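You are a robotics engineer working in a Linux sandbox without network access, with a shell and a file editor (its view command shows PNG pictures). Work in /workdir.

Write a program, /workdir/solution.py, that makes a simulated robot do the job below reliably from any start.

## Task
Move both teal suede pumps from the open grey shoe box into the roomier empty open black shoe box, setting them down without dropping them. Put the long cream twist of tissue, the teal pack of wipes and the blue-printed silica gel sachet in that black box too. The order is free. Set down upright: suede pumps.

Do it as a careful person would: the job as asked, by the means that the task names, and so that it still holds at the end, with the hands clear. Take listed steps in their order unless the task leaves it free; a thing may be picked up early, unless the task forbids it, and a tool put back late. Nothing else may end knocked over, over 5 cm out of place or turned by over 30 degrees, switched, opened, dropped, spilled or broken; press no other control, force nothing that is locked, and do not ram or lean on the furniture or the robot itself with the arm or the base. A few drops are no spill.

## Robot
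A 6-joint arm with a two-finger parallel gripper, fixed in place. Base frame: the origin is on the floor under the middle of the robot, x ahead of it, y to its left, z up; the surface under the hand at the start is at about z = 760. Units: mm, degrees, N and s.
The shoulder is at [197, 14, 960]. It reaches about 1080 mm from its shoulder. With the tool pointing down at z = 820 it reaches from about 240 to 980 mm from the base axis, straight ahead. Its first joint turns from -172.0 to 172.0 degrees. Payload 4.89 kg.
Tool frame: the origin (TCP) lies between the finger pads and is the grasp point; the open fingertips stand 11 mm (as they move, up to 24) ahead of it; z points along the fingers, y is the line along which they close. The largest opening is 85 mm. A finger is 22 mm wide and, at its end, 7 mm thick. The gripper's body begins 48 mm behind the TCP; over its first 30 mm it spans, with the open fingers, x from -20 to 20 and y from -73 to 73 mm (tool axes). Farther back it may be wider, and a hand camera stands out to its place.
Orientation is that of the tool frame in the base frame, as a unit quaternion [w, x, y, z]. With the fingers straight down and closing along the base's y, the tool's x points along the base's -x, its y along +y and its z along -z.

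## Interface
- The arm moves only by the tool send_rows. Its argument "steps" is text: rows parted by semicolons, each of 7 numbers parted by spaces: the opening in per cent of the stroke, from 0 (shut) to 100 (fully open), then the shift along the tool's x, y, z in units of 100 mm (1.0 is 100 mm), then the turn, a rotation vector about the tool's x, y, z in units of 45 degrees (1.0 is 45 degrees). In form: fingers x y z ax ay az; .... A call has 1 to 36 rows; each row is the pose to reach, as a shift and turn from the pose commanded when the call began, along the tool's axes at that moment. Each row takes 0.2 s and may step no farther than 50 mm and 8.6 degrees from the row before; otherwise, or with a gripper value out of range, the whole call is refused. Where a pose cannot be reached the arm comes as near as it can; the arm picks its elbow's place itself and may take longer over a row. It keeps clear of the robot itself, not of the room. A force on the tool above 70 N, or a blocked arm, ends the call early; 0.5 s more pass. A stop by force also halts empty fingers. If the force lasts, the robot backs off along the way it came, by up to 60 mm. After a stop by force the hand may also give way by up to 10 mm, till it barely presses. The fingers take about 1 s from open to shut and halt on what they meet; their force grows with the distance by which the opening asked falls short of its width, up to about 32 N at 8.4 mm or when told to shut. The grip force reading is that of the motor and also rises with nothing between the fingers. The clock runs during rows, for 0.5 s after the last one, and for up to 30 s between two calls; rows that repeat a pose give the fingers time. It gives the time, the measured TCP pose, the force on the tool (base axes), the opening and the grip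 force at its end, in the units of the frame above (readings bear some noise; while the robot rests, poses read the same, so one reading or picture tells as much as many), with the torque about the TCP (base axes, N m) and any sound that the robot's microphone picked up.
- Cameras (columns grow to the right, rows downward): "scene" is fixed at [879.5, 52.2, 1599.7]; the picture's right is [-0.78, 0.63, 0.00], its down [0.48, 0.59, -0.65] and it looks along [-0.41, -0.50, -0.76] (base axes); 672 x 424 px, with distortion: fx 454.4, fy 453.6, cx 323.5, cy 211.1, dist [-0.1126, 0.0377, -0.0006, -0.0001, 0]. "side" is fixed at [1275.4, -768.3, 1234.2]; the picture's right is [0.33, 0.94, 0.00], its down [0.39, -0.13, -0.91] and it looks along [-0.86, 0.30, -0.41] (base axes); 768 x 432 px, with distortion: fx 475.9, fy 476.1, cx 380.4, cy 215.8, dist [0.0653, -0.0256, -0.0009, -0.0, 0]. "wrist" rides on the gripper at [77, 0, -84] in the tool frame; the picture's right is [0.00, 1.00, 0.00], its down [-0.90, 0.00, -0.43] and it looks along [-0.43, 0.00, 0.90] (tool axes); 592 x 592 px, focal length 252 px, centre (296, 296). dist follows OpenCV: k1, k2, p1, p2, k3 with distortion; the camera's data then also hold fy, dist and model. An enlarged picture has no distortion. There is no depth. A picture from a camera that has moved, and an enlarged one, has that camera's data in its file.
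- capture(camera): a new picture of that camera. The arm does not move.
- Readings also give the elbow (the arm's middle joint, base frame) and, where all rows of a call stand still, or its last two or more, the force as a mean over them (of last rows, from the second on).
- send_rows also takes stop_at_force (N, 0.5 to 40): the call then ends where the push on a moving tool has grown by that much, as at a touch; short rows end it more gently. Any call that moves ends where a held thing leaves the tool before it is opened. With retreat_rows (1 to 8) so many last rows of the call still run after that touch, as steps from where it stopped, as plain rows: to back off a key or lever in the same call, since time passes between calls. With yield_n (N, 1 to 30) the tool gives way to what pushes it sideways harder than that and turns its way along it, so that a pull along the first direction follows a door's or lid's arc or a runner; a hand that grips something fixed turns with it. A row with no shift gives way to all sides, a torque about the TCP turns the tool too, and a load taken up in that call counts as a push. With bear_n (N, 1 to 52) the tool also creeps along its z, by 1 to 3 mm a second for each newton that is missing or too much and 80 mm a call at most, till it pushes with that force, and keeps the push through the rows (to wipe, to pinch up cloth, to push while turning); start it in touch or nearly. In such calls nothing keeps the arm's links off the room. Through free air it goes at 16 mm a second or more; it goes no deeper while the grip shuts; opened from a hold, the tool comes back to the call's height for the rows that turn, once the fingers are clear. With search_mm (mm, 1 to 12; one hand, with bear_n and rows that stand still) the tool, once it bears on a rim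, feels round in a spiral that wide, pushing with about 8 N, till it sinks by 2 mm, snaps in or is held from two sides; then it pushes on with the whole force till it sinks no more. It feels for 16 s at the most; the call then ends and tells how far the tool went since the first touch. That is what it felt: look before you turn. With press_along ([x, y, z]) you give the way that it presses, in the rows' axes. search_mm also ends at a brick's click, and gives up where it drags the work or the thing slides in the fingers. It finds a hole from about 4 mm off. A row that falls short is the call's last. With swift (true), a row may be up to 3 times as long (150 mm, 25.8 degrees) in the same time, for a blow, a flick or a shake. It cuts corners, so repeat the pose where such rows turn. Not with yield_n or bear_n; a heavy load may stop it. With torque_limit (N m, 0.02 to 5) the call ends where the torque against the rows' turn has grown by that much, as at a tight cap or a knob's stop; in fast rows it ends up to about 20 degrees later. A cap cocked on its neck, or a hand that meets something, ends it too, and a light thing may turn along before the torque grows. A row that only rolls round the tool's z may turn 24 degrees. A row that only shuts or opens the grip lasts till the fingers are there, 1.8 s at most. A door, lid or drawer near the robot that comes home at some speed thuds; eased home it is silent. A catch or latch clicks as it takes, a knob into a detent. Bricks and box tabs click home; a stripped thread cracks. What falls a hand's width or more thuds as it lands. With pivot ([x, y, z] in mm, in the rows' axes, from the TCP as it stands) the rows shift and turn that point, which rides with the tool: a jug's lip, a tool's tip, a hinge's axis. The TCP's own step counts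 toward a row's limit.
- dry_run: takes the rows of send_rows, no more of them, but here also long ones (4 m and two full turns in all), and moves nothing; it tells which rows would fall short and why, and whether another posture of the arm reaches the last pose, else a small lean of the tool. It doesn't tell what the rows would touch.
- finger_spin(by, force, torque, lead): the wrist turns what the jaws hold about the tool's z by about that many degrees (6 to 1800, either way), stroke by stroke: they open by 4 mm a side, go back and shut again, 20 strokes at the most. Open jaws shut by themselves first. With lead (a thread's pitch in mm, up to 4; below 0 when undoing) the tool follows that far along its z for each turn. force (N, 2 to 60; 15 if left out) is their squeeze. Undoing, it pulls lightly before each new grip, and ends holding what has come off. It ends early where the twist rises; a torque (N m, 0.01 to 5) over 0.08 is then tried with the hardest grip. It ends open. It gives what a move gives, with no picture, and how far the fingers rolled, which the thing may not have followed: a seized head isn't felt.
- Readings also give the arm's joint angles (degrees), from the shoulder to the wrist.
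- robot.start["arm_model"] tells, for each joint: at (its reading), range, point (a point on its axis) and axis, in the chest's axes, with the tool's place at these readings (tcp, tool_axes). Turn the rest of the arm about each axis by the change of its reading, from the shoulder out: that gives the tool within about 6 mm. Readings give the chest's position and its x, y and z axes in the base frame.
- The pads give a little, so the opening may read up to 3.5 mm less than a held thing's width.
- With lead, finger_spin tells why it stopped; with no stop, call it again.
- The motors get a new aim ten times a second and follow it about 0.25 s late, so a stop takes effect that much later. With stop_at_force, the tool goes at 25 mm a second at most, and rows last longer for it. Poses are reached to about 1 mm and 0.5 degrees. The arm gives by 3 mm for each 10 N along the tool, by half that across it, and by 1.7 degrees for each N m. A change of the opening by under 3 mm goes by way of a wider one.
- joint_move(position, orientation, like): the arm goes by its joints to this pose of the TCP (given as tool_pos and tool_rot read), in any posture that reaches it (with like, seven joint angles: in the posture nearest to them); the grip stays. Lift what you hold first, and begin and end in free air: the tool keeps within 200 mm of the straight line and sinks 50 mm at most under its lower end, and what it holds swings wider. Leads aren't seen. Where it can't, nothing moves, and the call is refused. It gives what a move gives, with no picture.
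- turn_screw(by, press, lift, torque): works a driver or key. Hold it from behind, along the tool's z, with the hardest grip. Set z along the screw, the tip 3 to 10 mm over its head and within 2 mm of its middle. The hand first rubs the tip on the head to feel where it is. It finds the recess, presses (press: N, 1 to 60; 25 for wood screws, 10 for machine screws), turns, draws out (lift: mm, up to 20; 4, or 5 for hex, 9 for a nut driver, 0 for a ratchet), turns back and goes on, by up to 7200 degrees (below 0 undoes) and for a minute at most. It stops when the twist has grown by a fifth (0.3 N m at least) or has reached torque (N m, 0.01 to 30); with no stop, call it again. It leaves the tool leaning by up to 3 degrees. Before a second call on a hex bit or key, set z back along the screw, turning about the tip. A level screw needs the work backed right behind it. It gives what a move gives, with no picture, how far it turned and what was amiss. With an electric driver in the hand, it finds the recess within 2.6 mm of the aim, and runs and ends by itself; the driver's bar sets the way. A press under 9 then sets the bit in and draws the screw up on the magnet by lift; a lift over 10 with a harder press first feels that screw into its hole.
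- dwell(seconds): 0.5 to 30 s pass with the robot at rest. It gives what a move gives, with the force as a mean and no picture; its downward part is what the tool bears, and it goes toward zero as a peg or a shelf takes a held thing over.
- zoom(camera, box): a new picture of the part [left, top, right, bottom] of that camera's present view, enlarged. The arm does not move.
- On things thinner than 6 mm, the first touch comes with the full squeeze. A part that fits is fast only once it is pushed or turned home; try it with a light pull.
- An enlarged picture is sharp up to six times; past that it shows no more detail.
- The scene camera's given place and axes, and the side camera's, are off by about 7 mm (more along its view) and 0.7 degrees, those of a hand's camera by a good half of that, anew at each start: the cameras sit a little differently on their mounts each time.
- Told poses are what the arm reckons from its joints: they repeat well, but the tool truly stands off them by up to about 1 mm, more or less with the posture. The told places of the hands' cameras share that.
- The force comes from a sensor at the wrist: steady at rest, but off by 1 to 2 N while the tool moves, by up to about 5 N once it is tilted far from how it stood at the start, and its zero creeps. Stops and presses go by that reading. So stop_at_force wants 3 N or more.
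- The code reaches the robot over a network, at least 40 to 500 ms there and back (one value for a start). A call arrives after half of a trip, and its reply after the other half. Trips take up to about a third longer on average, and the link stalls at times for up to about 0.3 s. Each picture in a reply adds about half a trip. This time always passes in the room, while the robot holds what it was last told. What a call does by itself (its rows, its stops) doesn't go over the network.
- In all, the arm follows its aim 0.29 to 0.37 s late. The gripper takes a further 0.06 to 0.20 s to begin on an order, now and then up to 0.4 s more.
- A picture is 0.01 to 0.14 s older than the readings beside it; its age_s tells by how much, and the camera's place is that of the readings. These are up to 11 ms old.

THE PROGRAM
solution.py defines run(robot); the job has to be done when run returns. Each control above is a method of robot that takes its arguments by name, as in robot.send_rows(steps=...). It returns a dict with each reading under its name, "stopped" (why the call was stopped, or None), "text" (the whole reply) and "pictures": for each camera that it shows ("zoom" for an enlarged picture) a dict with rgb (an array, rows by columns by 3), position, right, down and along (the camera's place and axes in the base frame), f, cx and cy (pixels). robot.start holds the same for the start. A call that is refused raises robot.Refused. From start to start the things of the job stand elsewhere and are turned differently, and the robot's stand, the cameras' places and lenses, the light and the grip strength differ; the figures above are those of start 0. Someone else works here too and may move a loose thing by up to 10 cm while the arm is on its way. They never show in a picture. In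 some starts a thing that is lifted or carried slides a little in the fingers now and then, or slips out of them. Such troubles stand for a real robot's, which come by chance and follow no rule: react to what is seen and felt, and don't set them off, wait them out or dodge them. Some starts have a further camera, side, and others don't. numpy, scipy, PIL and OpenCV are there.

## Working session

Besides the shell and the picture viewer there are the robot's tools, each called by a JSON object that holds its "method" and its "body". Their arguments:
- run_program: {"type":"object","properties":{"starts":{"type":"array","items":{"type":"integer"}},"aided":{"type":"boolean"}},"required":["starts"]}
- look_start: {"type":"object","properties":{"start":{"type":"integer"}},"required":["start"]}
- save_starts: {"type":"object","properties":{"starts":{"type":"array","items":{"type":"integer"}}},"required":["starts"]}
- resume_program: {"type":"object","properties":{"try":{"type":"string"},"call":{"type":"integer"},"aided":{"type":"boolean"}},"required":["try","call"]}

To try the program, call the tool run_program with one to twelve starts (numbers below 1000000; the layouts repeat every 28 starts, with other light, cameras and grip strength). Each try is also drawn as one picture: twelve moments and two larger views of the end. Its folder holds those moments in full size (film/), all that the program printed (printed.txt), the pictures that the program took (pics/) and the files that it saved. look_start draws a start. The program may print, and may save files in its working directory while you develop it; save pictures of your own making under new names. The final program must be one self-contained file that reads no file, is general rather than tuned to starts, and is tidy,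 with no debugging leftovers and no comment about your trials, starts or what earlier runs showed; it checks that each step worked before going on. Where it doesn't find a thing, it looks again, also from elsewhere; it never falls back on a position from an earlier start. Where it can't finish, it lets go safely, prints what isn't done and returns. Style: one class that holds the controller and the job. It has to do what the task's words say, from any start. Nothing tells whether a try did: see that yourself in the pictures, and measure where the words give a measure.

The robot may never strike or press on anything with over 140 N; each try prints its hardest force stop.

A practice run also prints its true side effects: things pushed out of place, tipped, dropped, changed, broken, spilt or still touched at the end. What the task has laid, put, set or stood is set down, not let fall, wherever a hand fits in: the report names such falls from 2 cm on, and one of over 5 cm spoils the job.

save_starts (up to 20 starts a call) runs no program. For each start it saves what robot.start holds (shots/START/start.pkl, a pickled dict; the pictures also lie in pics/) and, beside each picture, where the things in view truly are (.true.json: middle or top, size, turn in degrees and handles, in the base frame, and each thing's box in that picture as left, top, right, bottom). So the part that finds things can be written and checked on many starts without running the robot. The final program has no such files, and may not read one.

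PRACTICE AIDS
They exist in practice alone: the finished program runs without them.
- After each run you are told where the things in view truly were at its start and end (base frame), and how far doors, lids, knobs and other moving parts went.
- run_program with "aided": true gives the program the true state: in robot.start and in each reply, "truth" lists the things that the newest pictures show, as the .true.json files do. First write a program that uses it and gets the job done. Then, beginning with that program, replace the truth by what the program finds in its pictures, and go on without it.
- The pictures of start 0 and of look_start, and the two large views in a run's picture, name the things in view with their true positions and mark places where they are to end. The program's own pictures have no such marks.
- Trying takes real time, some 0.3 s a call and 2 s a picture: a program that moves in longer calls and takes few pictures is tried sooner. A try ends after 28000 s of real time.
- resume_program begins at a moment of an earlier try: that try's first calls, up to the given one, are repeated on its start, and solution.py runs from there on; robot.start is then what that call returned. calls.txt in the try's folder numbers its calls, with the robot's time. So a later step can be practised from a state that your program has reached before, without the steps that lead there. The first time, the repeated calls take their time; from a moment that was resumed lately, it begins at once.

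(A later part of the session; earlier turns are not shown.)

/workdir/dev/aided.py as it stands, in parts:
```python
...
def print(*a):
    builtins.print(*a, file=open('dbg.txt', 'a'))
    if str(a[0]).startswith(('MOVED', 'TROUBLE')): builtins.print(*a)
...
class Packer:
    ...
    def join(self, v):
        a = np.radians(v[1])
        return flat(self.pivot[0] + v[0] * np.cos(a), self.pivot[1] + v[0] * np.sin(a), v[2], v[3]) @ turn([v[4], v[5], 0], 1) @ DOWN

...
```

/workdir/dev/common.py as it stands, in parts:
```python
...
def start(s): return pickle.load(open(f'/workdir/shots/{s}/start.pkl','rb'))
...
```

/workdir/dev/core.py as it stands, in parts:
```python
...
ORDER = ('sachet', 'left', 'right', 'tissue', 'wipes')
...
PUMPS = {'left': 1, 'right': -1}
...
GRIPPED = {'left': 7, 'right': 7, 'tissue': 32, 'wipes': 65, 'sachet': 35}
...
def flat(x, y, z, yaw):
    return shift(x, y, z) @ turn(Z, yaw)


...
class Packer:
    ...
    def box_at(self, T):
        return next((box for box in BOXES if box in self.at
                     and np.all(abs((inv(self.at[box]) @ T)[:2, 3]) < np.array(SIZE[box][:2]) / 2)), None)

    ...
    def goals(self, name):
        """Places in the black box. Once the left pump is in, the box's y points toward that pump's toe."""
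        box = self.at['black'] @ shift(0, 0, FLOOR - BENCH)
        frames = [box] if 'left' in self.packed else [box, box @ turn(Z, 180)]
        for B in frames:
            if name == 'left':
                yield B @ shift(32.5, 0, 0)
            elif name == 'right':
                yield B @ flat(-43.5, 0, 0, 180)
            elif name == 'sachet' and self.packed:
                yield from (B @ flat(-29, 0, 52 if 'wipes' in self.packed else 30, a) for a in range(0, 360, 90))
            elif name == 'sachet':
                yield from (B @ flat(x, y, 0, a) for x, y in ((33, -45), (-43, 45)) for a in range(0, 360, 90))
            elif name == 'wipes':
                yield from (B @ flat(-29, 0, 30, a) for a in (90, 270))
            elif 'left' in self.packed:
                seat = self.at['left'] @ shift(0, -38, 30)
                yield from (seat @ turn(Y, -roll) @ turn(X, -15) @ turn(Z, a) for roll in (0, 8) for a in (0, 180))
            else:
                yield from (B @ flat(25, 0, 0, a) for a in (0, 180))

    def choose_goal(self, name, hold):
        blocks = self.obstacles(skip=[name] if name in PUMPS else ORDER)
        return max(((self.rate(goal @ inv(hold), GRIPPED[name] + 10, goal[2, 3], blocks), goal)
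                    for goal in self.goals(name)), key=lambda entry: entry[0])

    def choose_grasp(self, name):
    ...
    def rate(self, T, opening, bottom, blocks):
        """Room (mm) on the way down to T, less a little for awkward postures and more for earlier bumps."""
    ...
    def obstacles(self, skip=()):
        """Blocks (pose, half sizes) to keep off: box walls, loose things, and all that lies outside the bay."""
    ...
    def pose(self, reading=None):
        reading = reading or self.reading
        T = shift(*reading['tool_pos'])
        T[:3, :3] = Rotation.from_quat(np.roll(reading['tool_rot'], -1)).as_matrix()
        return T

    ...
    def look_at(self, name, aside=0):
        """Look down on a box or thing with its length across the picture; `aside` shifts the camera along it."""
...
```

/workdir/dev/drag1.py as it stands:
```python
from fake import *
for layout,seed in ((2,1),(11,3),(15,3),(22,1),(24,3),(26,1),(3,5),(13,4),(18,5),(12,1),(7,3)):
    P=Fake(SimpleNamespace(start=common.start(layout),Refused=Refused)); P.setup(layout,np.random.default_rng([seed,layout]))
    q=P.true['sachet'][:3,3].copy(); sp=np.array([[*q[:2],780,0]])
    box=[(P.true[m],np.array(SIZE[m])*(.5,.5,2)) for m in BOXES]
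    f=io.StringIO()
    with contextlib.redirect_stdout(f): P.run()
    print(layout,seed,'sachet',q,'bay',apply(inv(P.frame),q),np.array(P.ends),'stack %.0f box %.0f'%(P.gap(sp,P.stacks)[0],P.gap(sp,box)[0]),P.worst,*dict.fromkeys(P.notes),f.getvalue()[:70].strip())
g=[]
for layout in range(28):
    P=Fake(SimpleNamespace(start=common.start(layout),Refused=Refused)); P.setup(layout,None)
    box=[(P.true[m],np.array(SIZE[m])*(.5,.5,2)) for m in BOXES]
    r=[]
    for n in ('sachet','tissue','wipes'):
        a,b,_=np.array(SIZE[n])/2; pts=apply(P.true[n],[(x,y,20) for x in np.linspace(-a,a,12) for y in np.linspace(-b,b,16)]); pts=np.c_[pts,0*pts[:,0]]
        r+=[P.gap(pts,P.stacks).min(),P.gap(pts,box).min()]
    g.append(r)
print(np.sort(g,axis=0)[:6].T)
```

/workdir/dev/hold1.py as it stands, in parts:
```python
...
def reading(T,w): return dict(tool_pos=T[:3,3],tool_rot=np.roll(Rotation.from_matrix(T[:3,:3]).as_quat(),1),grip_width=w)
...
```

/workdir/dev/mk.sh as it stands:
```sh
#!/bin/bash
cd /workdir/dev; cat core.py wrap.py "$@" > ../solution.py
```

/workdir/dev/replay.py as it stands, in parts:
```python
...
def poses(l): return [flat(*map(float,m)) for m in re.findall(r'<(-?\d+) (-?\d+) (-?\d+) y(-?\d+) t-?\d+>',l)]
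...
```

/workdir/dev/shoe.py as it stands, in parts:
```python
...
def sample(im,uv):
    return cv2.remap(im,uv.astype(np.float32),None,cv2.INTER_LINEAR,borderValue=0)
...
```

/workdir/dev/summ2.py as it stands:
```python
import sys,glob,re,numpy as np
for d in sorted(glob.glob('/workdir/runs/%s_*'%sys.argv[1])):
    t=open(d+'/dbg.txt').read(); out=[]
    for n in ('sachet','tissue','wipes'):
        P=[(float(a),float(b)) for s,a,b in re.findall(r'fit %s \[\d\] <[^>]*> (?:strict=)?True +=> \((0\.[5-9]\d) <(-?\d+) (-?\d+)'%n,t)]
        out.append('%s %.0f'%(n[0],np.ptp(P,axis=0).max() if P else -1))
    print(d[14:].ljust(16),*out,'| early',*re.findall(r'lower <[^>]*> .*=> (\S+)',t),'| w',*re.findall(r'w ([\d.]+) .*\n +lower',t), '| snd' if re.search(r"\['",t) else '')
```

```bash
cd /workdir/dev; python - <<'EOF'
s=open('core.py').read()
a="yield from (B @ flat(-29, 0, 30, a) for a in (90, 270))"
assert a in s
s=s.replace(a,"yield from (B @ flat(-29, y, 30, a) for y in (0, -30, 30) for a in (90, 270))")
a="""        blocks = self.obstacles(skip=[name] if name in PUMPS else ORDER)
        return max(((self.rate(goal @ inv(hold), GRIPPED[name] + 10, goal[2, 3], blocks), goal)
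                    for goal in self.goals(name)), key=lambda entry: entry[0])
"""
assert a in s
s=s.replace(a,'''        """The place with the most room for the hand, and its rating; the middle of the box's length is preferred."""
        blocks, box = self.obstacles(skip=[name] if name in PUMPS else ORDER), inv(self.at['black'])
        return max(((self.rate(goal @ inv(hold), GRIPPED[name] + 10, goal[2, 3], blocks)
                     - (name == 'wipes') * abs((box @ goal)[1, 3]) / 6, goal)
                    for goal in self.goals(name)), key=lambda entry: entry[0])
''')
open('core.py','w').write(s)
EOF
python drag1.py 2>&1 | sed -n '10p' | cut -c1-250; ./mk.sh; python -c "
import random; random.seed(5); L=random.sample(range(1000,999999),12); print(L,[s%28 for s in L])"
```

```text
12 1 sachet [792. -40. 760.] bay [-532. -203.    0.] [-359.  304.] stack 166 box 298 [31. 42.] l-1t30 r-1f0 Done: all five things lie in the black box and the pumps stand upright
[654159, 268853, 778820, 376951, 834820, 724985, 989230, 883388, 776839, 684704, 968127, 556787] [23, 25, 0, 15, 0, 9, 18, 16, 7, 20, 27, 7]
```

{"method": "run_program", "body": {"starts": [654159,268853,778820,376951,834824,724985,989230,883388,776839,684704,968127,556792]}}

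```text
start 654159: the program ran to its end; ended at 356 s after 110 calls; force stops 0; side effects: none; picture: runs/018_start654159/film.png
truly, at the start (base frame, mm): left suede pump middle [536.0, -704.0, 803.0], turned 52.0 degrees; black shoe box top [742.0, -460.0, 762.0], turned -138.0 degrees; right suede pump middle [506.0, -753.0, 803.0], turned -128.0 degrees; tissue twist middle [194.0, -442.0, 777.0], turned -149.0 degrees; leather pump box middle [742.0, -460.0, 809.0], turned -138.0 degrees; sealed wipes pack middle [470.0, -395.0, 773.0], turned -124.0 degrees; silica gel sachet middle [735.0, -163.0, 762.0], turned -116.0 degrees
truly, at the end (base frame, mm): left suede pump middle [772.0, -434.0, 803.0], turned 40.0 degrees; black shoe box top [742.0, -459.0, 762.0], turned -137.0 degrees; right suede pump middle [715.0, -484.0, 803.0], turned -137.0 degrees; tissue twist middle [791.0, -462.0, 811.0], turned -48.0 degrees; leather pump box middle [742.0, -459.0, 809.0], turned -137.0 degrees; sealed wipes pack middle [722.0, -480.0, 801.0], turned 47.0 degrees; silica gel sachet middle [680.0, -456.0, 764.0], turned -48.0 degrees; bottle cap middle [778.0, -730.0, 877.0], turned -135.0 degrees; shoe box lid middle [888.0, -317.0, 909.0], turned -136.0 degrees; shoe box middle [888.0, -318.0, 893.0], turned -135.0 degrees; small bottle middle [778.0, -730.0, 821.0], turned -135.0 degrees; polishing rag middle [678.0, -716.0, 764.0], its own corners [[601.0, -677.0, 766.0], [639.0, -639.0, 766.0], [746.0, -755.0, 784.0], [712.0, -788.0, 772.0]], 34% lying open; pen middle [847.0, -644.0, 764.0], turned -137.0 degrees; shoe box lid middle [887.0, -315.0, 819.0], turned -136.0 degrees; tape roll middle [778.0, -730.0, 782.0],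 turned -135.0 degrees; shoe box middle [523.0, -728.0, 809.0], turned -132.0 degrees
Done: all five things lie in the black box and the pumps stand upright.

start 268853: the program ran to its end; ended at 264 s after 100 calls; force stops 0; side effects: none; picture: runs/018_start268853/film.png
truly, at the start (base frame, mm): left suede pump middle [536.0, -633.0, 803.0], turned 52.0 degrees; black shoe box top [722.0, -401.0, 762.0], turned 51.0 degrees; right suede pump middle [506.0, -682.0, 803.0], turned -128.0 degrees; tissue twist middle [323.0, -338.0, 777.0], turned 89.0 degrees; leather pump box middle [722.0, -401.0, 809.0], turned 51.0 degrees; sealed wipes pack middle [476.0, -103.0, 773.0], turned 74.0 degrees; silica gel sachet middle [531.0, -237.0, 762.0], turned 8.0 degrees
truly, at the end (base frame, mm): left suede pump middle [746.0, -372.0, 803.0], turned 49.0 degrees; black shoe box top [722.0, -399.0, 762.0], turned 51.0 degrees; right suede pump middle [697.0, -430.0, 803.0], turned -129.0 degrees; tissue twist middle [765.0, -396.0, 809.0], turned 134.0 degrees; leather pump box middle [722.0, -399.0, 809.0], turned 51.0 degrees; sealed wipes pack middle [705.0, -423.0, 801.0], turned 53.0 degrees; silica gel sachet middle [665.0, -399.0, 764.0], turned 141.0 degrees; bottle cap middle [778.0, -659.0, 877.0], turned -135.0 degrees; small bottle middle [778.0, -659.0, 821.0], turned -135.0 degrees; shoe box lid middle [888.0, -247.0, 909.0], turned -136.0 degrees; polishing rag middle [678.0, -645.0, 764.0], its own corners [[601.0, -606.0, 766.0], [639.0, -568.0, 766.0], [746.0, -684.0, 784.0], [712.0, -717.0, 772.0]], 34% lying open; tape roll middle [778.0, -659.0, 782.0], turned -135.0 degrees; shoe box middle [888.0, -247.0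, 893.0], turned -135.0 degrees; pen middle [847.0, -573.0, 764.0], turned -137.0 degrees; shoe box middle [521.0, -659.0, 809.0], turned -131.0 degrees; shoe box lid middle [887.0, -244.0, 819.0], turned -136.0 degrees
Done: all five things lie in the black box and the pumps stand upright.

start 778820: the program ran to its end; ended at 277 s after 100 calls; force stops 0; side effects: none; picture: runs/018_start778820/film.png
truly, at the start (base frame, mm): left suede pump middle [572.0, -668.0, 803.0], turned 52.0 degrees; black shoe box top [777.0, -425.0, 762.0], turned -137.0 degrees; right suede pump middle [542.0, -718.0, 803.0], turned -128.0 degrees; tissue twist middle [226.0, -541.0, 777.0], turned -150.0 degrees; leather pump box middle [777.0, -425.0, 809.0], turned -137.0 degrees; sealed wipes pack middle [435.0, -238.0, 773.0], turned 2.0 degrees; silica gel sachet middle [618.0, -257.0, 762.0], turned 90.0 degrees
truly, at the end (base frame, mm): left suede pump middle [807.0, -398.0, 803.0], turned 40.0 degrees; black shoe box top [777.0, -424.0, 762.0], turned -137.0 degrees; right suede pump middle [748.0, -451.0, 803.0], turned -138.0 degrees; tissue twist middle [825.0, -427.0, 810.0], turned -50.0 degrees; leather pump box middle [777.0, -424.0, 809.0], turned -137.0 degrees; sealed wipes pack middle [757.0, -444.0, 801.0], turned 47.0 degrees; silica gel sachet middle [715.0, -420.0, 764.0], turned -137.0 degrees; bottle cap middle [813.0, -694.0, 877.0], turned -135.0 degrees; shoe box lid middle [923.0, -282.0, 909.0], turned -136.0 degrees; shoe box middle [923.0, -282.0, 893.0], turned -135.0 degrees; small bottle middle [813.0, -694.0, 821.0], turned -135.0 degrees; polishing rag middle [713.0, -681.0, 764.0], its own corners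 [[636.0, -642.0, 766.0], [675.0, -603.0, 766.0], [781.0, -720.0, 784.0], [747.0, -752.0, 772.0]], 34% lying open; pen middle [882.0, -609.0, 764.0], turned -137.0 degrees; shoe box lid middle [923.0, -279.0, 819.0], turned -136.0 degrees; tape roll middle [813.0, -694.0, 782.0], turned -135.0 degrees; shoe box middle [559.0, -692.0, 809.0], turned -132.0 degrees
Done: all five things lie in the black box and the pumps stand upright.

start 376951: the program ran to its end; ended at 308 s after 107 calls; force stops 0; side effects: none; picture: runs/018_start376951/film.png
truly, at the start (base frame, mm): left suede pump middle [572.0, -668.0, 803.0], turned 52.0 degrees; black shoe box top [777.0, -425.0, 762.0], turned -137.0 degrees; right suede pump middle [542.0, -718.0, 803.0], turned -128.0 degrees; tissue twist middle [285.0, -505.0, 777.0], turned 79.0 degrees; leather pump box middle [777.0, -425.0, 809.0], turned -137.0 degrees; sealed wipes pack middle [531.0, -327.0, 773.0], turned 125.0 degrees; silica gel sachet middle [655.0, -218.0, 762.0], turned -59.0 degrees; shoe box lid middle [320.0, -874.0, 1088.0], turned -135.0 degrees; packed size 39 shoe box middle [320.0, -874.0, 1073.0], turned -135.0 degrees; shoe box lid middle [311.0, -880.0, 998.0], turned -135.0 degrees; shoe box middle [311.0, -880.0, 983.0], turned -135.0 degrees
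truly, at the end (base frame, mm): left suede pump middle [805.0, -400.0, 803.0], turned 42.0 degrees; black shoe box top [777.0, -423.0, 762.0], turned -137.0 degrees; right suede pump middle [746.0, -450.0, 803.0], turned -139.0 degrees; tissue twist middle [822.0, -425.0, 809.0], turned 124.0 degrees; leather pump box middle [777.0, -423.0, 809.0], turned -137.0 degrees; sealed wipes pack middle [756.0, -442.0, 801.0], turned -138.0 degrees; silica gel sachet middle [715.0, -417.0, 764.0], turned 43.0 degrees; bottle cap middle [813.0, -694.0, 877.0], turned -135.0 degrees; shoe box lid middle [923.0, -282.0, 909.0], turned -136.0 degrees; shoe box middle [923.0, -282.0, 893.0], turned -135.0 degrees; small bottle middle [813.0, -694.0, 821.0], turned -135.0 degrees; polishing rag middle [713.0, -681.0, 764.0], its own corners [[636.0, -642.0, 766.0], [675.0, -603.0, 766.0], [781.0, -720.0, 784.0], [747.0, -752.0, 772.0]], 34% lying open; pen middle [882.0, -609.0, 764.0], turned -137.0 degrees; shoe box lid middle [923.0, -279.0, 819.0], turned -136.0 degrees; tape roll middle [813.0, -694.0, 782.0], turned -135.0 degrees; hang tag middle [978.0, -550.0, 789.0], turned -178.0 degrees
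T pick ('wipes',) it was moved
Done: all five things lie in the black box and the pumps stand upright.

start 834824: the program ran to its end; ended at 335 s after 109 calls; force stops 0; side effects: none; picture: runs/018_start834824/film.png
truly, at the start (base frame, mm): left suede pump middle [572.0, -668.0, 803.0], turned 52.0 degrees; black shoe box top [731.0, -378.0, 762.0], turned -136.0 degrees; right suede pump middle [542.0, -718.0, 803.0], turned -128.0 degrees; tissue twist middle [263.0, -496.0, 777.0], turned -128.0 degrees; leather pump box middle [731.0, -378.0, 809.0], turned -136.0 degrees; sealed wipes pack middle [603.0, -234.0, 773.0], turned 41.0 degrees; silica gel sachet middle [627.0, -93.0, 762.0], turned -111.0 degrees
truly, at the end (base frame, mm): left suede pump middle [759.0, -354.0, 803.0], turned 42.0 degrees; black shoe box top [730.0, -377.0, 762.0], turned -136.0 degrees; right suede pump middle [701.0, -406.0, 803.0], turned -138.0 degrees; tissue twist middle [775.0, -379.0, 809.0], turned -56.0 degrees; leather pump box middle [730.0, -377.0, 809.0], turned -136.0 degrees; sealed wipes pack middle [711.0, -398.0, 801.0], turned 47.0 degrees; silica gel sachet middle [666.0, -375.0, 764.0], turned 44.0 degrees; shoe box lid middle [923.0, -282.0, 909.0], turned -136.0 degrees; shoe box middle [923.0, -282.0, 893.0], turned -135.0 degrees; bottle cap middle [813.0, -694.0, 877.0], turned -135.0 degrees; shoe box lid middle [923.0, -279.0, 819.0], turned -136.0 degrees; polishing rag middle [713.0, -681.0, 764.0], its own corners [[636.0, -642.0, 766.0], [675.0, -603.0, 766.0], [781.0, -720.0, 784.0], [747.0, -752.0, 772.0]], 34% lying open; small bottle middle [813.0, -694.0, 821.0], turned -135.0 degrees; shoe box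 middle [556.0, -694.0, 809.0], turned -131.0 degrees; shoe box middle [923.0, -279.0, 804.0], turned -136.0 degrees; pen middle [882.0, -609.0, 764.0], turned -137.0 degrees
Done: all five things lie in the black box and the pumps stand upright.

start 724985: the program ran to its end; ended at 272 s after 99 calls; force stops 0; side effects: none; picture: runs/018_start724985/film.png
truly, at the start (base frame, mm): left suede pump middle [501.0, -668.0, 803.0], turned 52.0 degrees; black shoe box top [661.0, -451.0, 762.0], turned -116.0 degrees; right suede pump middle [471.0, -718.0, 803.0], turned -128.0 degrees; tissue twist middle [255.0, -581.0, 777.0], turned -132.0 degrees; leather pump box middle [661.0, -451.0, 809.0], turned -116.0 degrees; sealed wipes pack middle [320.0, -261.0, 773.0], turned 28.0 degrees; silica gel sachet middle [493.0, -158.0, 762.0], turned 132.0 degrees; shoe box lid middle [250.0, -874.0, 1088.0], turned -135.0 degrees; packed size 39 shoe box middle [249.0, -874.0, 1073.0], turned -135.0 degrees
truly, at the end (base frame, mm): left suede pump middle [676.0, -418.0, 803.0], turned 63.0 degrees; black shoe box top [660.0, -450.0, 762.0], turned -116.0 degrees; right suede pump middle [643.0, -484.0, 803.0], turned -115.0 degrees; tissue twist middle [702.0, -436.0, 810.0], turned -27.0 degrees; leather pump box middle [660.0, -450.0, 809.0], turned -116.0 degrees; sealed wipes pack middle [647.0, -478.0, 801.0], turned 68.0 degrees; silica gel sachet middle [605.0, -459.0, 764.0], turned -116.0 degrees; bottle cap middle [743.0, -694.0, 877.0], turned -135.0 degrees; small bottle middle [743.0, -694.0, 821.0], turned -135.0 degrees; polishing rag middle [643.0, -681.0, 764.0], its own corners [[566.0, -642.0, 766.0],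 [604.0, -603.0, 766.0], [710.0, -720.0, 784.0], [677.0, -752.0, 772.0]], 34% lying open; tape roll middle [743.0, -694.0, 782.0], turned -135.0 degrees; shoe box middle [485.0, -695.0, 809.0], turned -131.0 degrees; pen middle [812.0, -609.0, 764.0], turned -137.0 degrees; shoe box lid middle [853.0, -282.0, 909.0], turned -136.0 degrees; shoe box middle [852.0, -282.0, 893.0], turned -135.0 degrees; hang tag middle [907.0, -550.0, 789.0], turned -178.0 degrees
Done: all five things lie in the black box and the pumps stand upright.

start 989230: the program ran to its end; ended at 287 s after 108 calls; force stops 0; side effects: none; picture: runs/018_start989230/film.png
truly, at the start (base frame, mm): left suede pump middle [537.0, -703.0, 803.0], turned 52.0 degrees; black shoe box top [642.0, -451.0, 762.0], turned -36.0 degrees; right suede pump middle [506.0, -753.0, 803.0], turned -128.0 degrees; tissue twist middle [307.0, -591.0, 777.0], turned 22.0 degrees; leather pump box middle [642.0, -451.0, 809.0], turned -36.0 degrees; sealed wipes pack middle [319.0, -401.0, 773.0], turned 114.0 degrees; silica gel sachet middle [385.0, -285.0, 762.0], turned -175.0 degrees
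truly, at the end (base frame, mm): left suede pump middle [672.0, -473.0, 803.0], turned -37.0 degrees; black shoe box top [644.0, -451.0, 762.0], turned -36.0 degrees; right suede pump middle [613.0, -425.0, 803.0], turned 143.0 degrees; tissue twist middle [649.0, -495.0, 810.0], turned 48.0 degrees; leather pump box middle [644.0, -451.0, 809.0], turned -36.0 degrees; sealed wipes pack middle [619.0, -432.0, 801.0], turned 142.0 degrees; silica gel sachet middle [646.0, -394.0, 764.0], turned -127.0 degrees; shoe box lid middle [888.0, -317.0, 909.0], turned -136.0 degrees; bottle cap middle [778.0, -730.0, 877.0], turned -135.0 degrees; shoe box middle [888.0, -317.0, 893.0], turned -135.0 degrees; shoe box lid middle [888.0, -314.0, 819.0], turned -136.0 degrees; small bottle middle [778.0, -730.0, 821.0], turned -135.0 degrees; pen middle [847.0, -644.0, 764.0], turned -137.0 degrees; polishing rag middle [678.0, -716.0, 764.0], its own corners [[601.0, -677.0, 766.0], [639.0, -638.0, 766.0], [746.0, -755.0, 784.0], [712.0, -788.0, 772.0]], 34% lying open; tape roll middle [778.0, -730.0, 782.0], turned -135.0 degrees; hang tag middle [943.0, -585.0, 789.0], turned -178.0 degrees
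T pick ('wipes',) it was moved
Done: all five things lie in the black box and the pumps stand upright.

start 883388: the program ran to its end; ended at 267 s after 99 calls; force stops 0; side effects: none; picture: runs/018_start883388/film.png
truly, at the start (base frame, mm): left suede pump middle [572.0, -668.0, 803.0], turned 52.0 degrees; black shoe box top [729.0, -487.0, 762.0], turned -140.0 degrees; right suede pump middle [542.0, -718.0, 803.0], turned -128.0 degrees; tissue twist middle [318.0, -509.0, 777.0], turned 92.0 degrees; leather pump box middle [729.0, -487.0, 809.0], turned -140.0 degrees; sealed wipes pack middle [651.0, -245.0, 773.0], turned -79.0 degrees; silica gel sachet middle [714.0, -161.0, 762.0], turned 61.0 degrees
truly, at the end (base frame, mm): left suede pump middle [758.0, -463.0, 803.0], turned 39.0 degrees; black shoe box top [729.0, -486.0, 762.0], turned -140.0 degrees; right suede pump middle [696.0, -513.0, 803.0], turned -143.0 degrees; tissue twist middle [773.0, -491.0, 810.0], turned 128.0 degrees; leather pump box middle [729.0, -486.0, 809.0], turned -140.0 degrees; sealed wipes pack middle [707.0, -506.0, 801.0], turned 43.0 degrees; silica gel sachet middle [666.0, -478.0, 764.0], turned 130.0 degrees; shoe box lid middle [923.0, -282.0, 909.0], turned -136.0 degrees; shoe box middle [923.0, -282.0, 893.0], turned -135.0 degrees; shoe box lid middle [923.0, -279.0, 819.0], turned -136.0 degrees; bottle cap middle [813.0, -694.0, 877.0], turned -135.0 degrees; shoe box middle [923.0, -279.0, 804.0], turned -136.0 degrees; hang tag middle [978.0, -550.0, 789.0], turned -178.0 degrees; touch-up crayon middle [1032.0, -486.0, 815.0], turned -147.0 degrees; small bottle middle [813.0, -694.0, 821.0], turned -135.0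 degrees; tag bundle middle [1044.0, -447.0, 785.0], turned -133.0 degrees
Done: all five things lie in the black box and the pumps stand upright.

start 776839: the program ran to its end; ended at 297 s after 101 calls; force stops 0; side effects: none; picture: runs/018_start776839/film.png
truly, at the start (base frame, mm): left suede pump middle [572.0, -668.0, 803.0], turned 52.0 degrees; black shoe box top [777.0, -425.0, 762.0], turned -138.0 degrees; right suede pump middle [542.0, -718.0, 803.0], turned -128.0 degrees; tissue twist middle [287.0, -580.0, 777.0], turned 31.0 degrees; leather pump box middle [777.0, -425.0, 809.0], turned -138.0 degrees; sealed wipes pack middle [563.0, -231.0, 773.0], turned 119.0 degrees; silica gel sachet middle [525.0, -445.0, 762.0], turned 61.0 degrees
truly, at the end (base frame, mm): left suede pump middle [807.0, -400.0, 803.0], turned 40.0 degrees; black shoe box top [777.0, -423.0, 762.0], turned -137.0 degrees; right suede pump middle [748.0, -451.0, 803.0], turned -139.0 degrees; tissue twist middle [823.0, -428.0, 810.0], turned 129.0 degrees; leather pump box middle [777.0, -423.0, 809.0], turned -137.0 degrees; sealed wipes pack middle [755.0, -445.0, 801.0], turned -138.0 degrees; silica gel sachet middle [714.0, -420.0, 764.0], turned -137.0 degrees; bottle cap middle [813.0, -694.0, 877.0], turned -135.0 degrees; shoe box lid middle [923.0, -282.0, 909.0], turned -136.0 degrees; shoe box middle [923.0, -282.0, 893.0], turned -135.0 degrees; small bottle middle [813.0, -694.0, 821.0], turned -135.0 degrees; polishing rag middle [713.0, -681.0, 764.0], its own corners [[636.0, -642.0, 766.0], [675.0, -603.0, 766.0], [781.0, -720.0, 784.0], [747.0, -753.0, 772.0]], 34% lying open; pen middle [882.0, -609.0,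 764.0], turned -137.0 degrees; shoe box lid middle [923.0, -279.0, 819.0], turned -136.0 degrees; tape roll middle [813.0, -694.0, 782.0], turned -135.0 degrees; shoe box middle [556.0, -694.0, 809.0], turned -131.0 degrees
Done: all five things lie in the black box and the pumps stand upright.

start 684704: the program ran to its end; ended at 273 s after 101 calls; force stops 0; side effects: none; picture: runs/018_start684704/film.png
truly, at the start (base frame, mm): left suede pump middle [572.0, -668.0, 803.0], turned 52.0 degrees; black shoe box top [777.0, -425.0, 762.0], turned -137.0 degrees; right suede pump middle [542.0, -718.0, 803.0], turned -128.0 degrees; tissue twist middle [207.0, -525.0, 777.0], turned -130.0 degrees; leather pump box middle [777.0, -425.0, 809.0], turned -137.0 degrees; sealed wipes pack middle [485.0, -263.0, 773.0], turned -3.0 degrees; silica gel sachet middle [530.0, -119.0, 762.0], turned 171.0 degrees
truly, at the end (base frame, mm): left suede pump middle [804.0, -401.0, 803.0], turned 43.0 degrees; black shoe box top [777.0, -423.0, 762.0], turned -137.0 degrees; right suede pump middle [747.0, -449.0, 803.0], turned -139.0 degrees; tissue twist middle [821.0, -426.0, 809.0], turned -55.0 degrees; leather pump box middle [777.0, -423.0, 809.0], turned -137.0 degrees; sealed wipes pack middle [756.0, -443.0, 801.0], turned 46.0 degrees; silica gel sachet middle [712.0, -420.0, 764.0], turned -48.0 degrees; bottle cap middle [813.0, -694.0, 877.0], turned -135.0 degrees; shoe box lid middle [923.0, -282.0, 909.0], turned -136.0 degrees; shoe box middle [923.0, -282.0, 893.0], turned -135.0 degrees; small bottle middle [813.0, -694.0, 821.0], turned -135.0 degrees; polishing rag middle [713.0, -681.0, 764.0], its own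 corners [[636.0, -642.0, 766.0], [675.0, -603.0, 766.0], [781.0, -720.0, 784.0], [747.0, -752.0, 772.0]], 34% lying open; pen middle [882.0, -609.0, 764.0], turned -137.0 degrees; shoe box lid middle [923.0, -279.0, 819.0], turned -136.0 degrees; tape roll middle [813.0, -694.0, 782.0], turned -135.0 degrees; hang tag middle [978.0, -550.0, 789.0], turned -178.0 degrees
Done: all five things lie in the black box and the pumps stand upright.

start 968127: the program ran to its end; ended at 306 s after 101 calls; force stops 0; side effects: none; picture: runs/018_start968127/film.png
truly, at the start (base frame, mm): left suede pump middle [572.0, -668.0, 803.0], turned 52.0 degrees; black shoe box top [710.0, -434.0, 762.0], turned 40.0 degrees; right suede pump middle [542.0, -718.0, 803.0], turned -128.0 degrees; tissue twist middle [308.0, -348.0, 777.0], turned 61.0 degrees; leather pump box middle [710.0, -434.0, 809.0], turned 40.0 degrees; sealed wipes pack middle [463.0, -249.0, 773.0], turned -63.0 degrees; silica gel sachet middle [715.0, -85.0, 762.0], turned 7.0 degrees
truly, at the end (base frame, mm): left suede pump middle [737.0, -411.0, 803.0], turned 40.0 degrees; black shoe box top [710.0, -433.0, 762.0], turned 40.0 degrees; right suede pump middle [680.0, -457.0, 803.0], turned -141.0 degrees; tissue twist middle [753.0, -437.0, 809.0], turned 126.0 degrees; leather pump box middle [710.0, -433.0, 809.0], turned 40.0 degrees; sealed wipes pack middle [688.0, -452.0, 801.0], turned 44.0 degrees; silica gel sachet middle [647.0, -424.0, 764.0], turned 130.0 degrees; shoe box lid middle [923.0, -282.0, 909.0], turned -136.0 degrees; shoe box middle [923.0, -282.0, 893.0], turned -135.0 degrees; shoe box lid middle [923.0, -279.0, 819.0], turned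 -136.0 degrees; shoe box middle [923.0, -279.0, 804.0], turned -136.0 degrees; bottle cap middle [813.0, -694.0, 877.0], turned -135.0 degrees; touch-up crayon middle [1032.0, -486.0, 815.0], turned -147.0 degrees; hang tag middle [978.0, -550.0, 789.0], turned -178.0 degrees; pen middle [882.0, -609.0, 764.0], turned -137.0 degrees; shoe box lid middle [1062.0, -141.0, 998.0], turned -135.0 degrees
Done: all five things lie in the black box and the pumps stand upright.

start 556792: the program ran to its end; ended at 313 s after 100 calls; force stops 0; side effects: none; picture: runs/018_start556792/film.png
truly, at the start (base frame, mm): left suede pump middle [607.0, -703.0, 803.0], turned 52.0 degrees; black shoe box top [813.0, -460.0, 762.0], turned -137.0 degrees; right suede pump middle [577.0, -753.0, 803.0], turned -128.0 degrees; tissue twist middle [528.0, -408.0, 777.0], turned 138.0 degrees; leather pump box middle [813.0, -460.0, 809.0], turned -137.0 degrees; sealed wipes pack middle [533.0, -240.0, 773.0], turned -19.0 degrees; silica gel sachet middle [715.0, -91.0, 762.0], turned -32.0 degrees
truly, at the end (base frame, mm): left suede pump middle [844.0, -434.0, 803.0], turned 39.0 degrees; black shoe box top [812.0, -459.0, 762.0], turned -137.0 degrees; right suede pump middle [785.0, -484.0, 803.0], turned -136.0 degrees; tissue twist middle [859.0, -464.0, 810.0], turned 128.0 degrees; leather pump box middle [812.0, -459.0, 809.0], turned -137.0 degrees; sealed wipes pack middle [791.0, -481.0, 801.0], turned 45.0 degrees; bottle cap middle [849.0, -730.0, 877.0], turned -135.0 degrees; shoe box lid middle [959.0, -317.0, 909.0], turned -136.0 degrees; shoe box middle [958.0, -317.0, 893.0], turned -135.0 degrees; small bottle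 middle [849.0, -730.0, 821.0], turned -135.0 degrees; polishing rag middle [749.0, -716.0, 764.0], its own corners [[672.0, -677.0, 766.0], [710.0, -638.0, 766.0], [816.0, -755.0, 784.0], [783.0, -788.0, 772.0]], 34% lying open; shoe box lid middle [958.0, -314.0, 819.0], turned -136.0 degrees; pen middle [918.0, -644.0, 764.0], turned -137.0 degrees; tape roll middle [849.0, -730.0, 782.0], turned -135.0 degrees; shoe box middle [593.0, -728.0, 809.0], turned -131.0 degrees; hang tag middle [1013.0, -585.0, 789.0], turned -178.0 degrees
Done: all five things lie in the black box and the pumps stand upright.
```

```bash
cd /workdir/dev; python summ2.py 018 | cut -c1-130; python - <<'EOF'
import re,glob,numpy as np
for d in sorted(glob.glob('/workdir/runs/018_*')):
    t=open(d+'/dbg.txt').read()
    print(d[-6:], 'black hover', *re.findall(r'fit black \[1\] <[^>]*> False light +=> \((\S+)',t), '| conf', *re.findall(r'(?:fit_pump|fit) (?:left|right|sachet|tissue|wipes) \[\d\] <[^>]*> False \w* *=> \((\S+)',t))
EOF
```

```text
018_start268853  s 1 t 2 w 4 | early 0.97 1.40 0.33 4.12 -1.07 | w 33.9 6.6 6.6 31.5 64.8 
018_start376951  s 1 t 1 w 81 | early -0.03 1.22 1.03 4.52 -0.07 | w 36.0 6.6 6.6 31.5 65.5 
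018_start556792  s 1 t 1 w 2 | early 0.47 0.28 1.13 4.65 -0.37 | w 36.0 7.2 6.5 31.7 65.3 
018_start654159  s 40 t 0 w 1 | early 0.77 0.92 0.83 4.42 -0.27 | w 34.0 7.2 6.5 30.8 65.2 
018_start684704  s 0 t 3 w 1 | early 0.57 0.52 1.33 3.05 -0.07 | w 34.0 6.3 6.7 31.4 64.8 
018_start724985  s 0 t 2 w 4 | early 0.57 0.60 0.73 4.12 -0.47 | w 36.0 6.8 6.8 30.8 65.2 
018_start776839  s 0 t 4 w 2 | early -0.23 0.22 0.43 4.32 0.43 | w 36.0 6.8 6.8 31.6 65.2 
018_start778820  s 0 t 2 w 1 | early 0.27 0.32 0.13 5.02 0.23 | w 36.0 6.8 6.8 31.3 65.3 
018_start834824  s 1 t 1 w 41 | early 0.67 1.02 1.13 4.92 -0.47 | w 35.9 6.7 6.7 31.1 64.8 
018_start883388  s 1 t 2 w 4 | early -0.03 0.62 0.33 4.22 -0.27 | w 33.8 6.8 6.8 31.7 65.2 
018_start968127  s 0 t 2 w 1 | early -0.13 1.12 0.83 4.55 0.23 | w 34.0 6.5 6.8 31.6 65.1 
018_start989230  s 0 t 3 w 66 | early 0.77 1.22 1.63 4.92 -0.97 | w 34.0 6.8 6.8 31.6 65.1 
268853 black hover 0.73 0.70 0.92 0.78 0.65 | conf 0.93 0.18 0.86 0.86 0.87 0.65 0.84 0.81 0.86 0.86 0.76 0.86 0.83 0.83 0.77
376951 black hover 0.75 0.62 0.90 0.79 0.74 | conf 0.89 0.12 0.83 0.80 0.86 0.56 0.82 0.84 0.83 0.38 0.31 0.88 0.80 0.81 0.80 0.82 0.80
556792 black hover 0.66 0.67 0.90 0.77 0.72 | conf 0.89 0.17 0.85 0.63 0.89 0.57 0.83 0.82 0.86 0.85 0.80 0.80 0.79 0.83 0.80
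654159 black hover 0.68 0.69 0.91 0.73 0.74 | conf 0.92 0.14 0.82 0.80 0.87 0.62 0.83 0.78 0.82 0.85 0.80 0.77 0.81 0.80 0.80
684704 black hover 0.74 0.68 0.90 0.79 0.74 | conf 0.93 0.17 0.76 0.81 0.88 0.62 0.86 0.80 0.85 0.85 0.76 0.86 0.84 0.79 0.76
724985 black hover 0.73 0.69 0.86 0.73 0.73 | conf 0.89 0.16 0.86 0.82 0.88 0.85 0.83 0.85 0.89 0.81 0.78 0.82 0.81 0.85 0.79
776839 black hover 0.74 0.61 0.91 0.78 0.75 | conf 0.93 0.03 0.79 0.82 0.88 0.64 0.84 0.79 0.85 0.88 0.81 0.83 0.82 0.83 0.81
778820 black hover 0.65 0.61 0.91 0.72 0.65 | conf 0.91 0.18 0.89 0.82 0.81 0.52 0.81 0.82 0.80 0.80 0.72 0.69 0.76 0.77 0.69
834824 black hover 0.73 0.74 0.88 0.79 0.73 | conf 0.93 0.24 0.83 0.85 0.83 0.57 0.80 0.82 0.82 0.80 0.75 0.79 0.78 0.80 0.75
883388 black hover 0.79 0.57 0.84 0.72 0.70 | conf 0.93 0.17 0.80 0.79 0.86 0.58 0.81 0.81 0.85 0.84 0.72 0.74 0.81 0.82 0.72
968127 black hover 0.76 0.56 0.86 0.79 0.75 | conf 0.93 0.12 0.82 0.79 0.82 0.58 0.85 0.84 0.84 0.88 0.72 0.75 0.83 0.81 0.72
989230 black hover 0.76 0.81 0.78 0.75 0.75 | conf 0.93 0.16 0.75 0.82 0.84 0.87 0.86 0.83 0.88 0.47 0.04 0.82 0.79 0.77 0.84 0.84 0.79
```

View /workdir/runs/018_start556792/film.png

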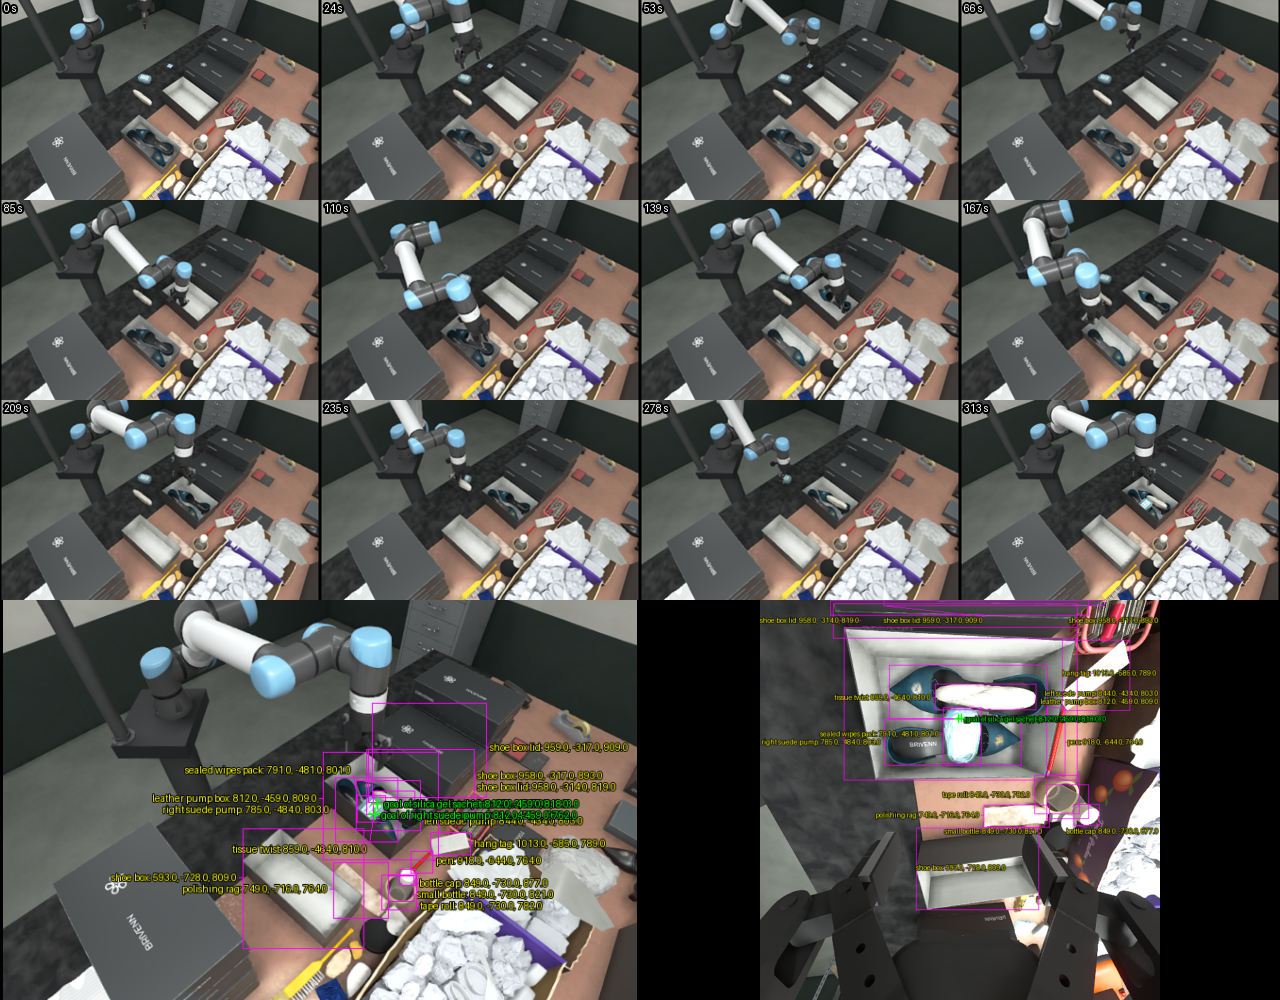

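```bash
cd /workdir/dev; cp core.py core_v3.py; cp core.py ../good_v3.py; cat > inj_drop.py <<'EOF'


# ---- development only: let a held pump slip out once, at some point of the way
import pickle, os, random, re
_seed = int(re.findall(r'start(\d+)', os.getcwd())[-1]) if re.findall(r'start(\d+)', os.getcwd()) else int(time.time())
_rng = random.Random(_seed); _victim = ('left', 'right')[_seed % 2]; _phase = _rng.choice(['lift', 'carry', 'carry', 'lower', 'lower']); _done = []
_send = Packer.send
def _send2(self, poses, **o):
    if self.held == _victim and not _done and len(poses) > 4:
        d = poses[-1][:3, 3] - self.pose()[:3, 3]
        kind = 'carry' if np.hypot(*d[:2]) > 50 else 'lift' if d[2] > 0 else 'lower'
        if kind == _phase:
            _done.append(1); k = _rng.randint(2, int(len(poses) * (0.7 if kind == 'lower' else 1)) - 1); _send(self, poses[:k], **o)
            print('DROP', _victim, kind, k, len(poses)); self.opening = 6.0
            self.robot.send_rows(steps=';'.join(['7.2 0 0 0 0 0 0'] * 3)); self.robot.send_rows(steps=';'.join(['10 0 0 0 0 0 0'] * 3)); self.opening = 0
            return _send(self, [self.pose()] * 4, **o)
    return _send(self, poses, **o)
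Packer.send = _send2
_find = Packer.find
def _find2(self, name):
    if _done == [1] and name == _victim:
        _done.append(2); box = self.box_at(self.at[name]); shots = []
        for aside in (0, 70, -70):
            self.look_at(box or name, aside); r = self.robot.capture(camera='wrist')
            shots.append((r['pictures']['wrist'], {k: self.reading[k] for k in ('tool_pos', 'tool_rot', 'grip_width')}, r['truth']))
        pickle.dump(dict(name=name, at=self.at, packed=self.packed, mount=self.mount, bay=self.bay, shots=shots), open('drop.pkl', 'wb'))
        print([(x['centre'], x['yaw'], x['tilt']) for x in r['truth'] if x['name'].startswith(name)])
        if STOP: raise SystemExit
    return _find(self, name)
Packer.find = _find2
ORDER = ('left', 'right'); STOP = True
_run = run
def run(robot):
    try: _run(robot)
    except SystemExit: pass
EOF
./mk.sh inj_drop.py
```

```text
(no output)
```

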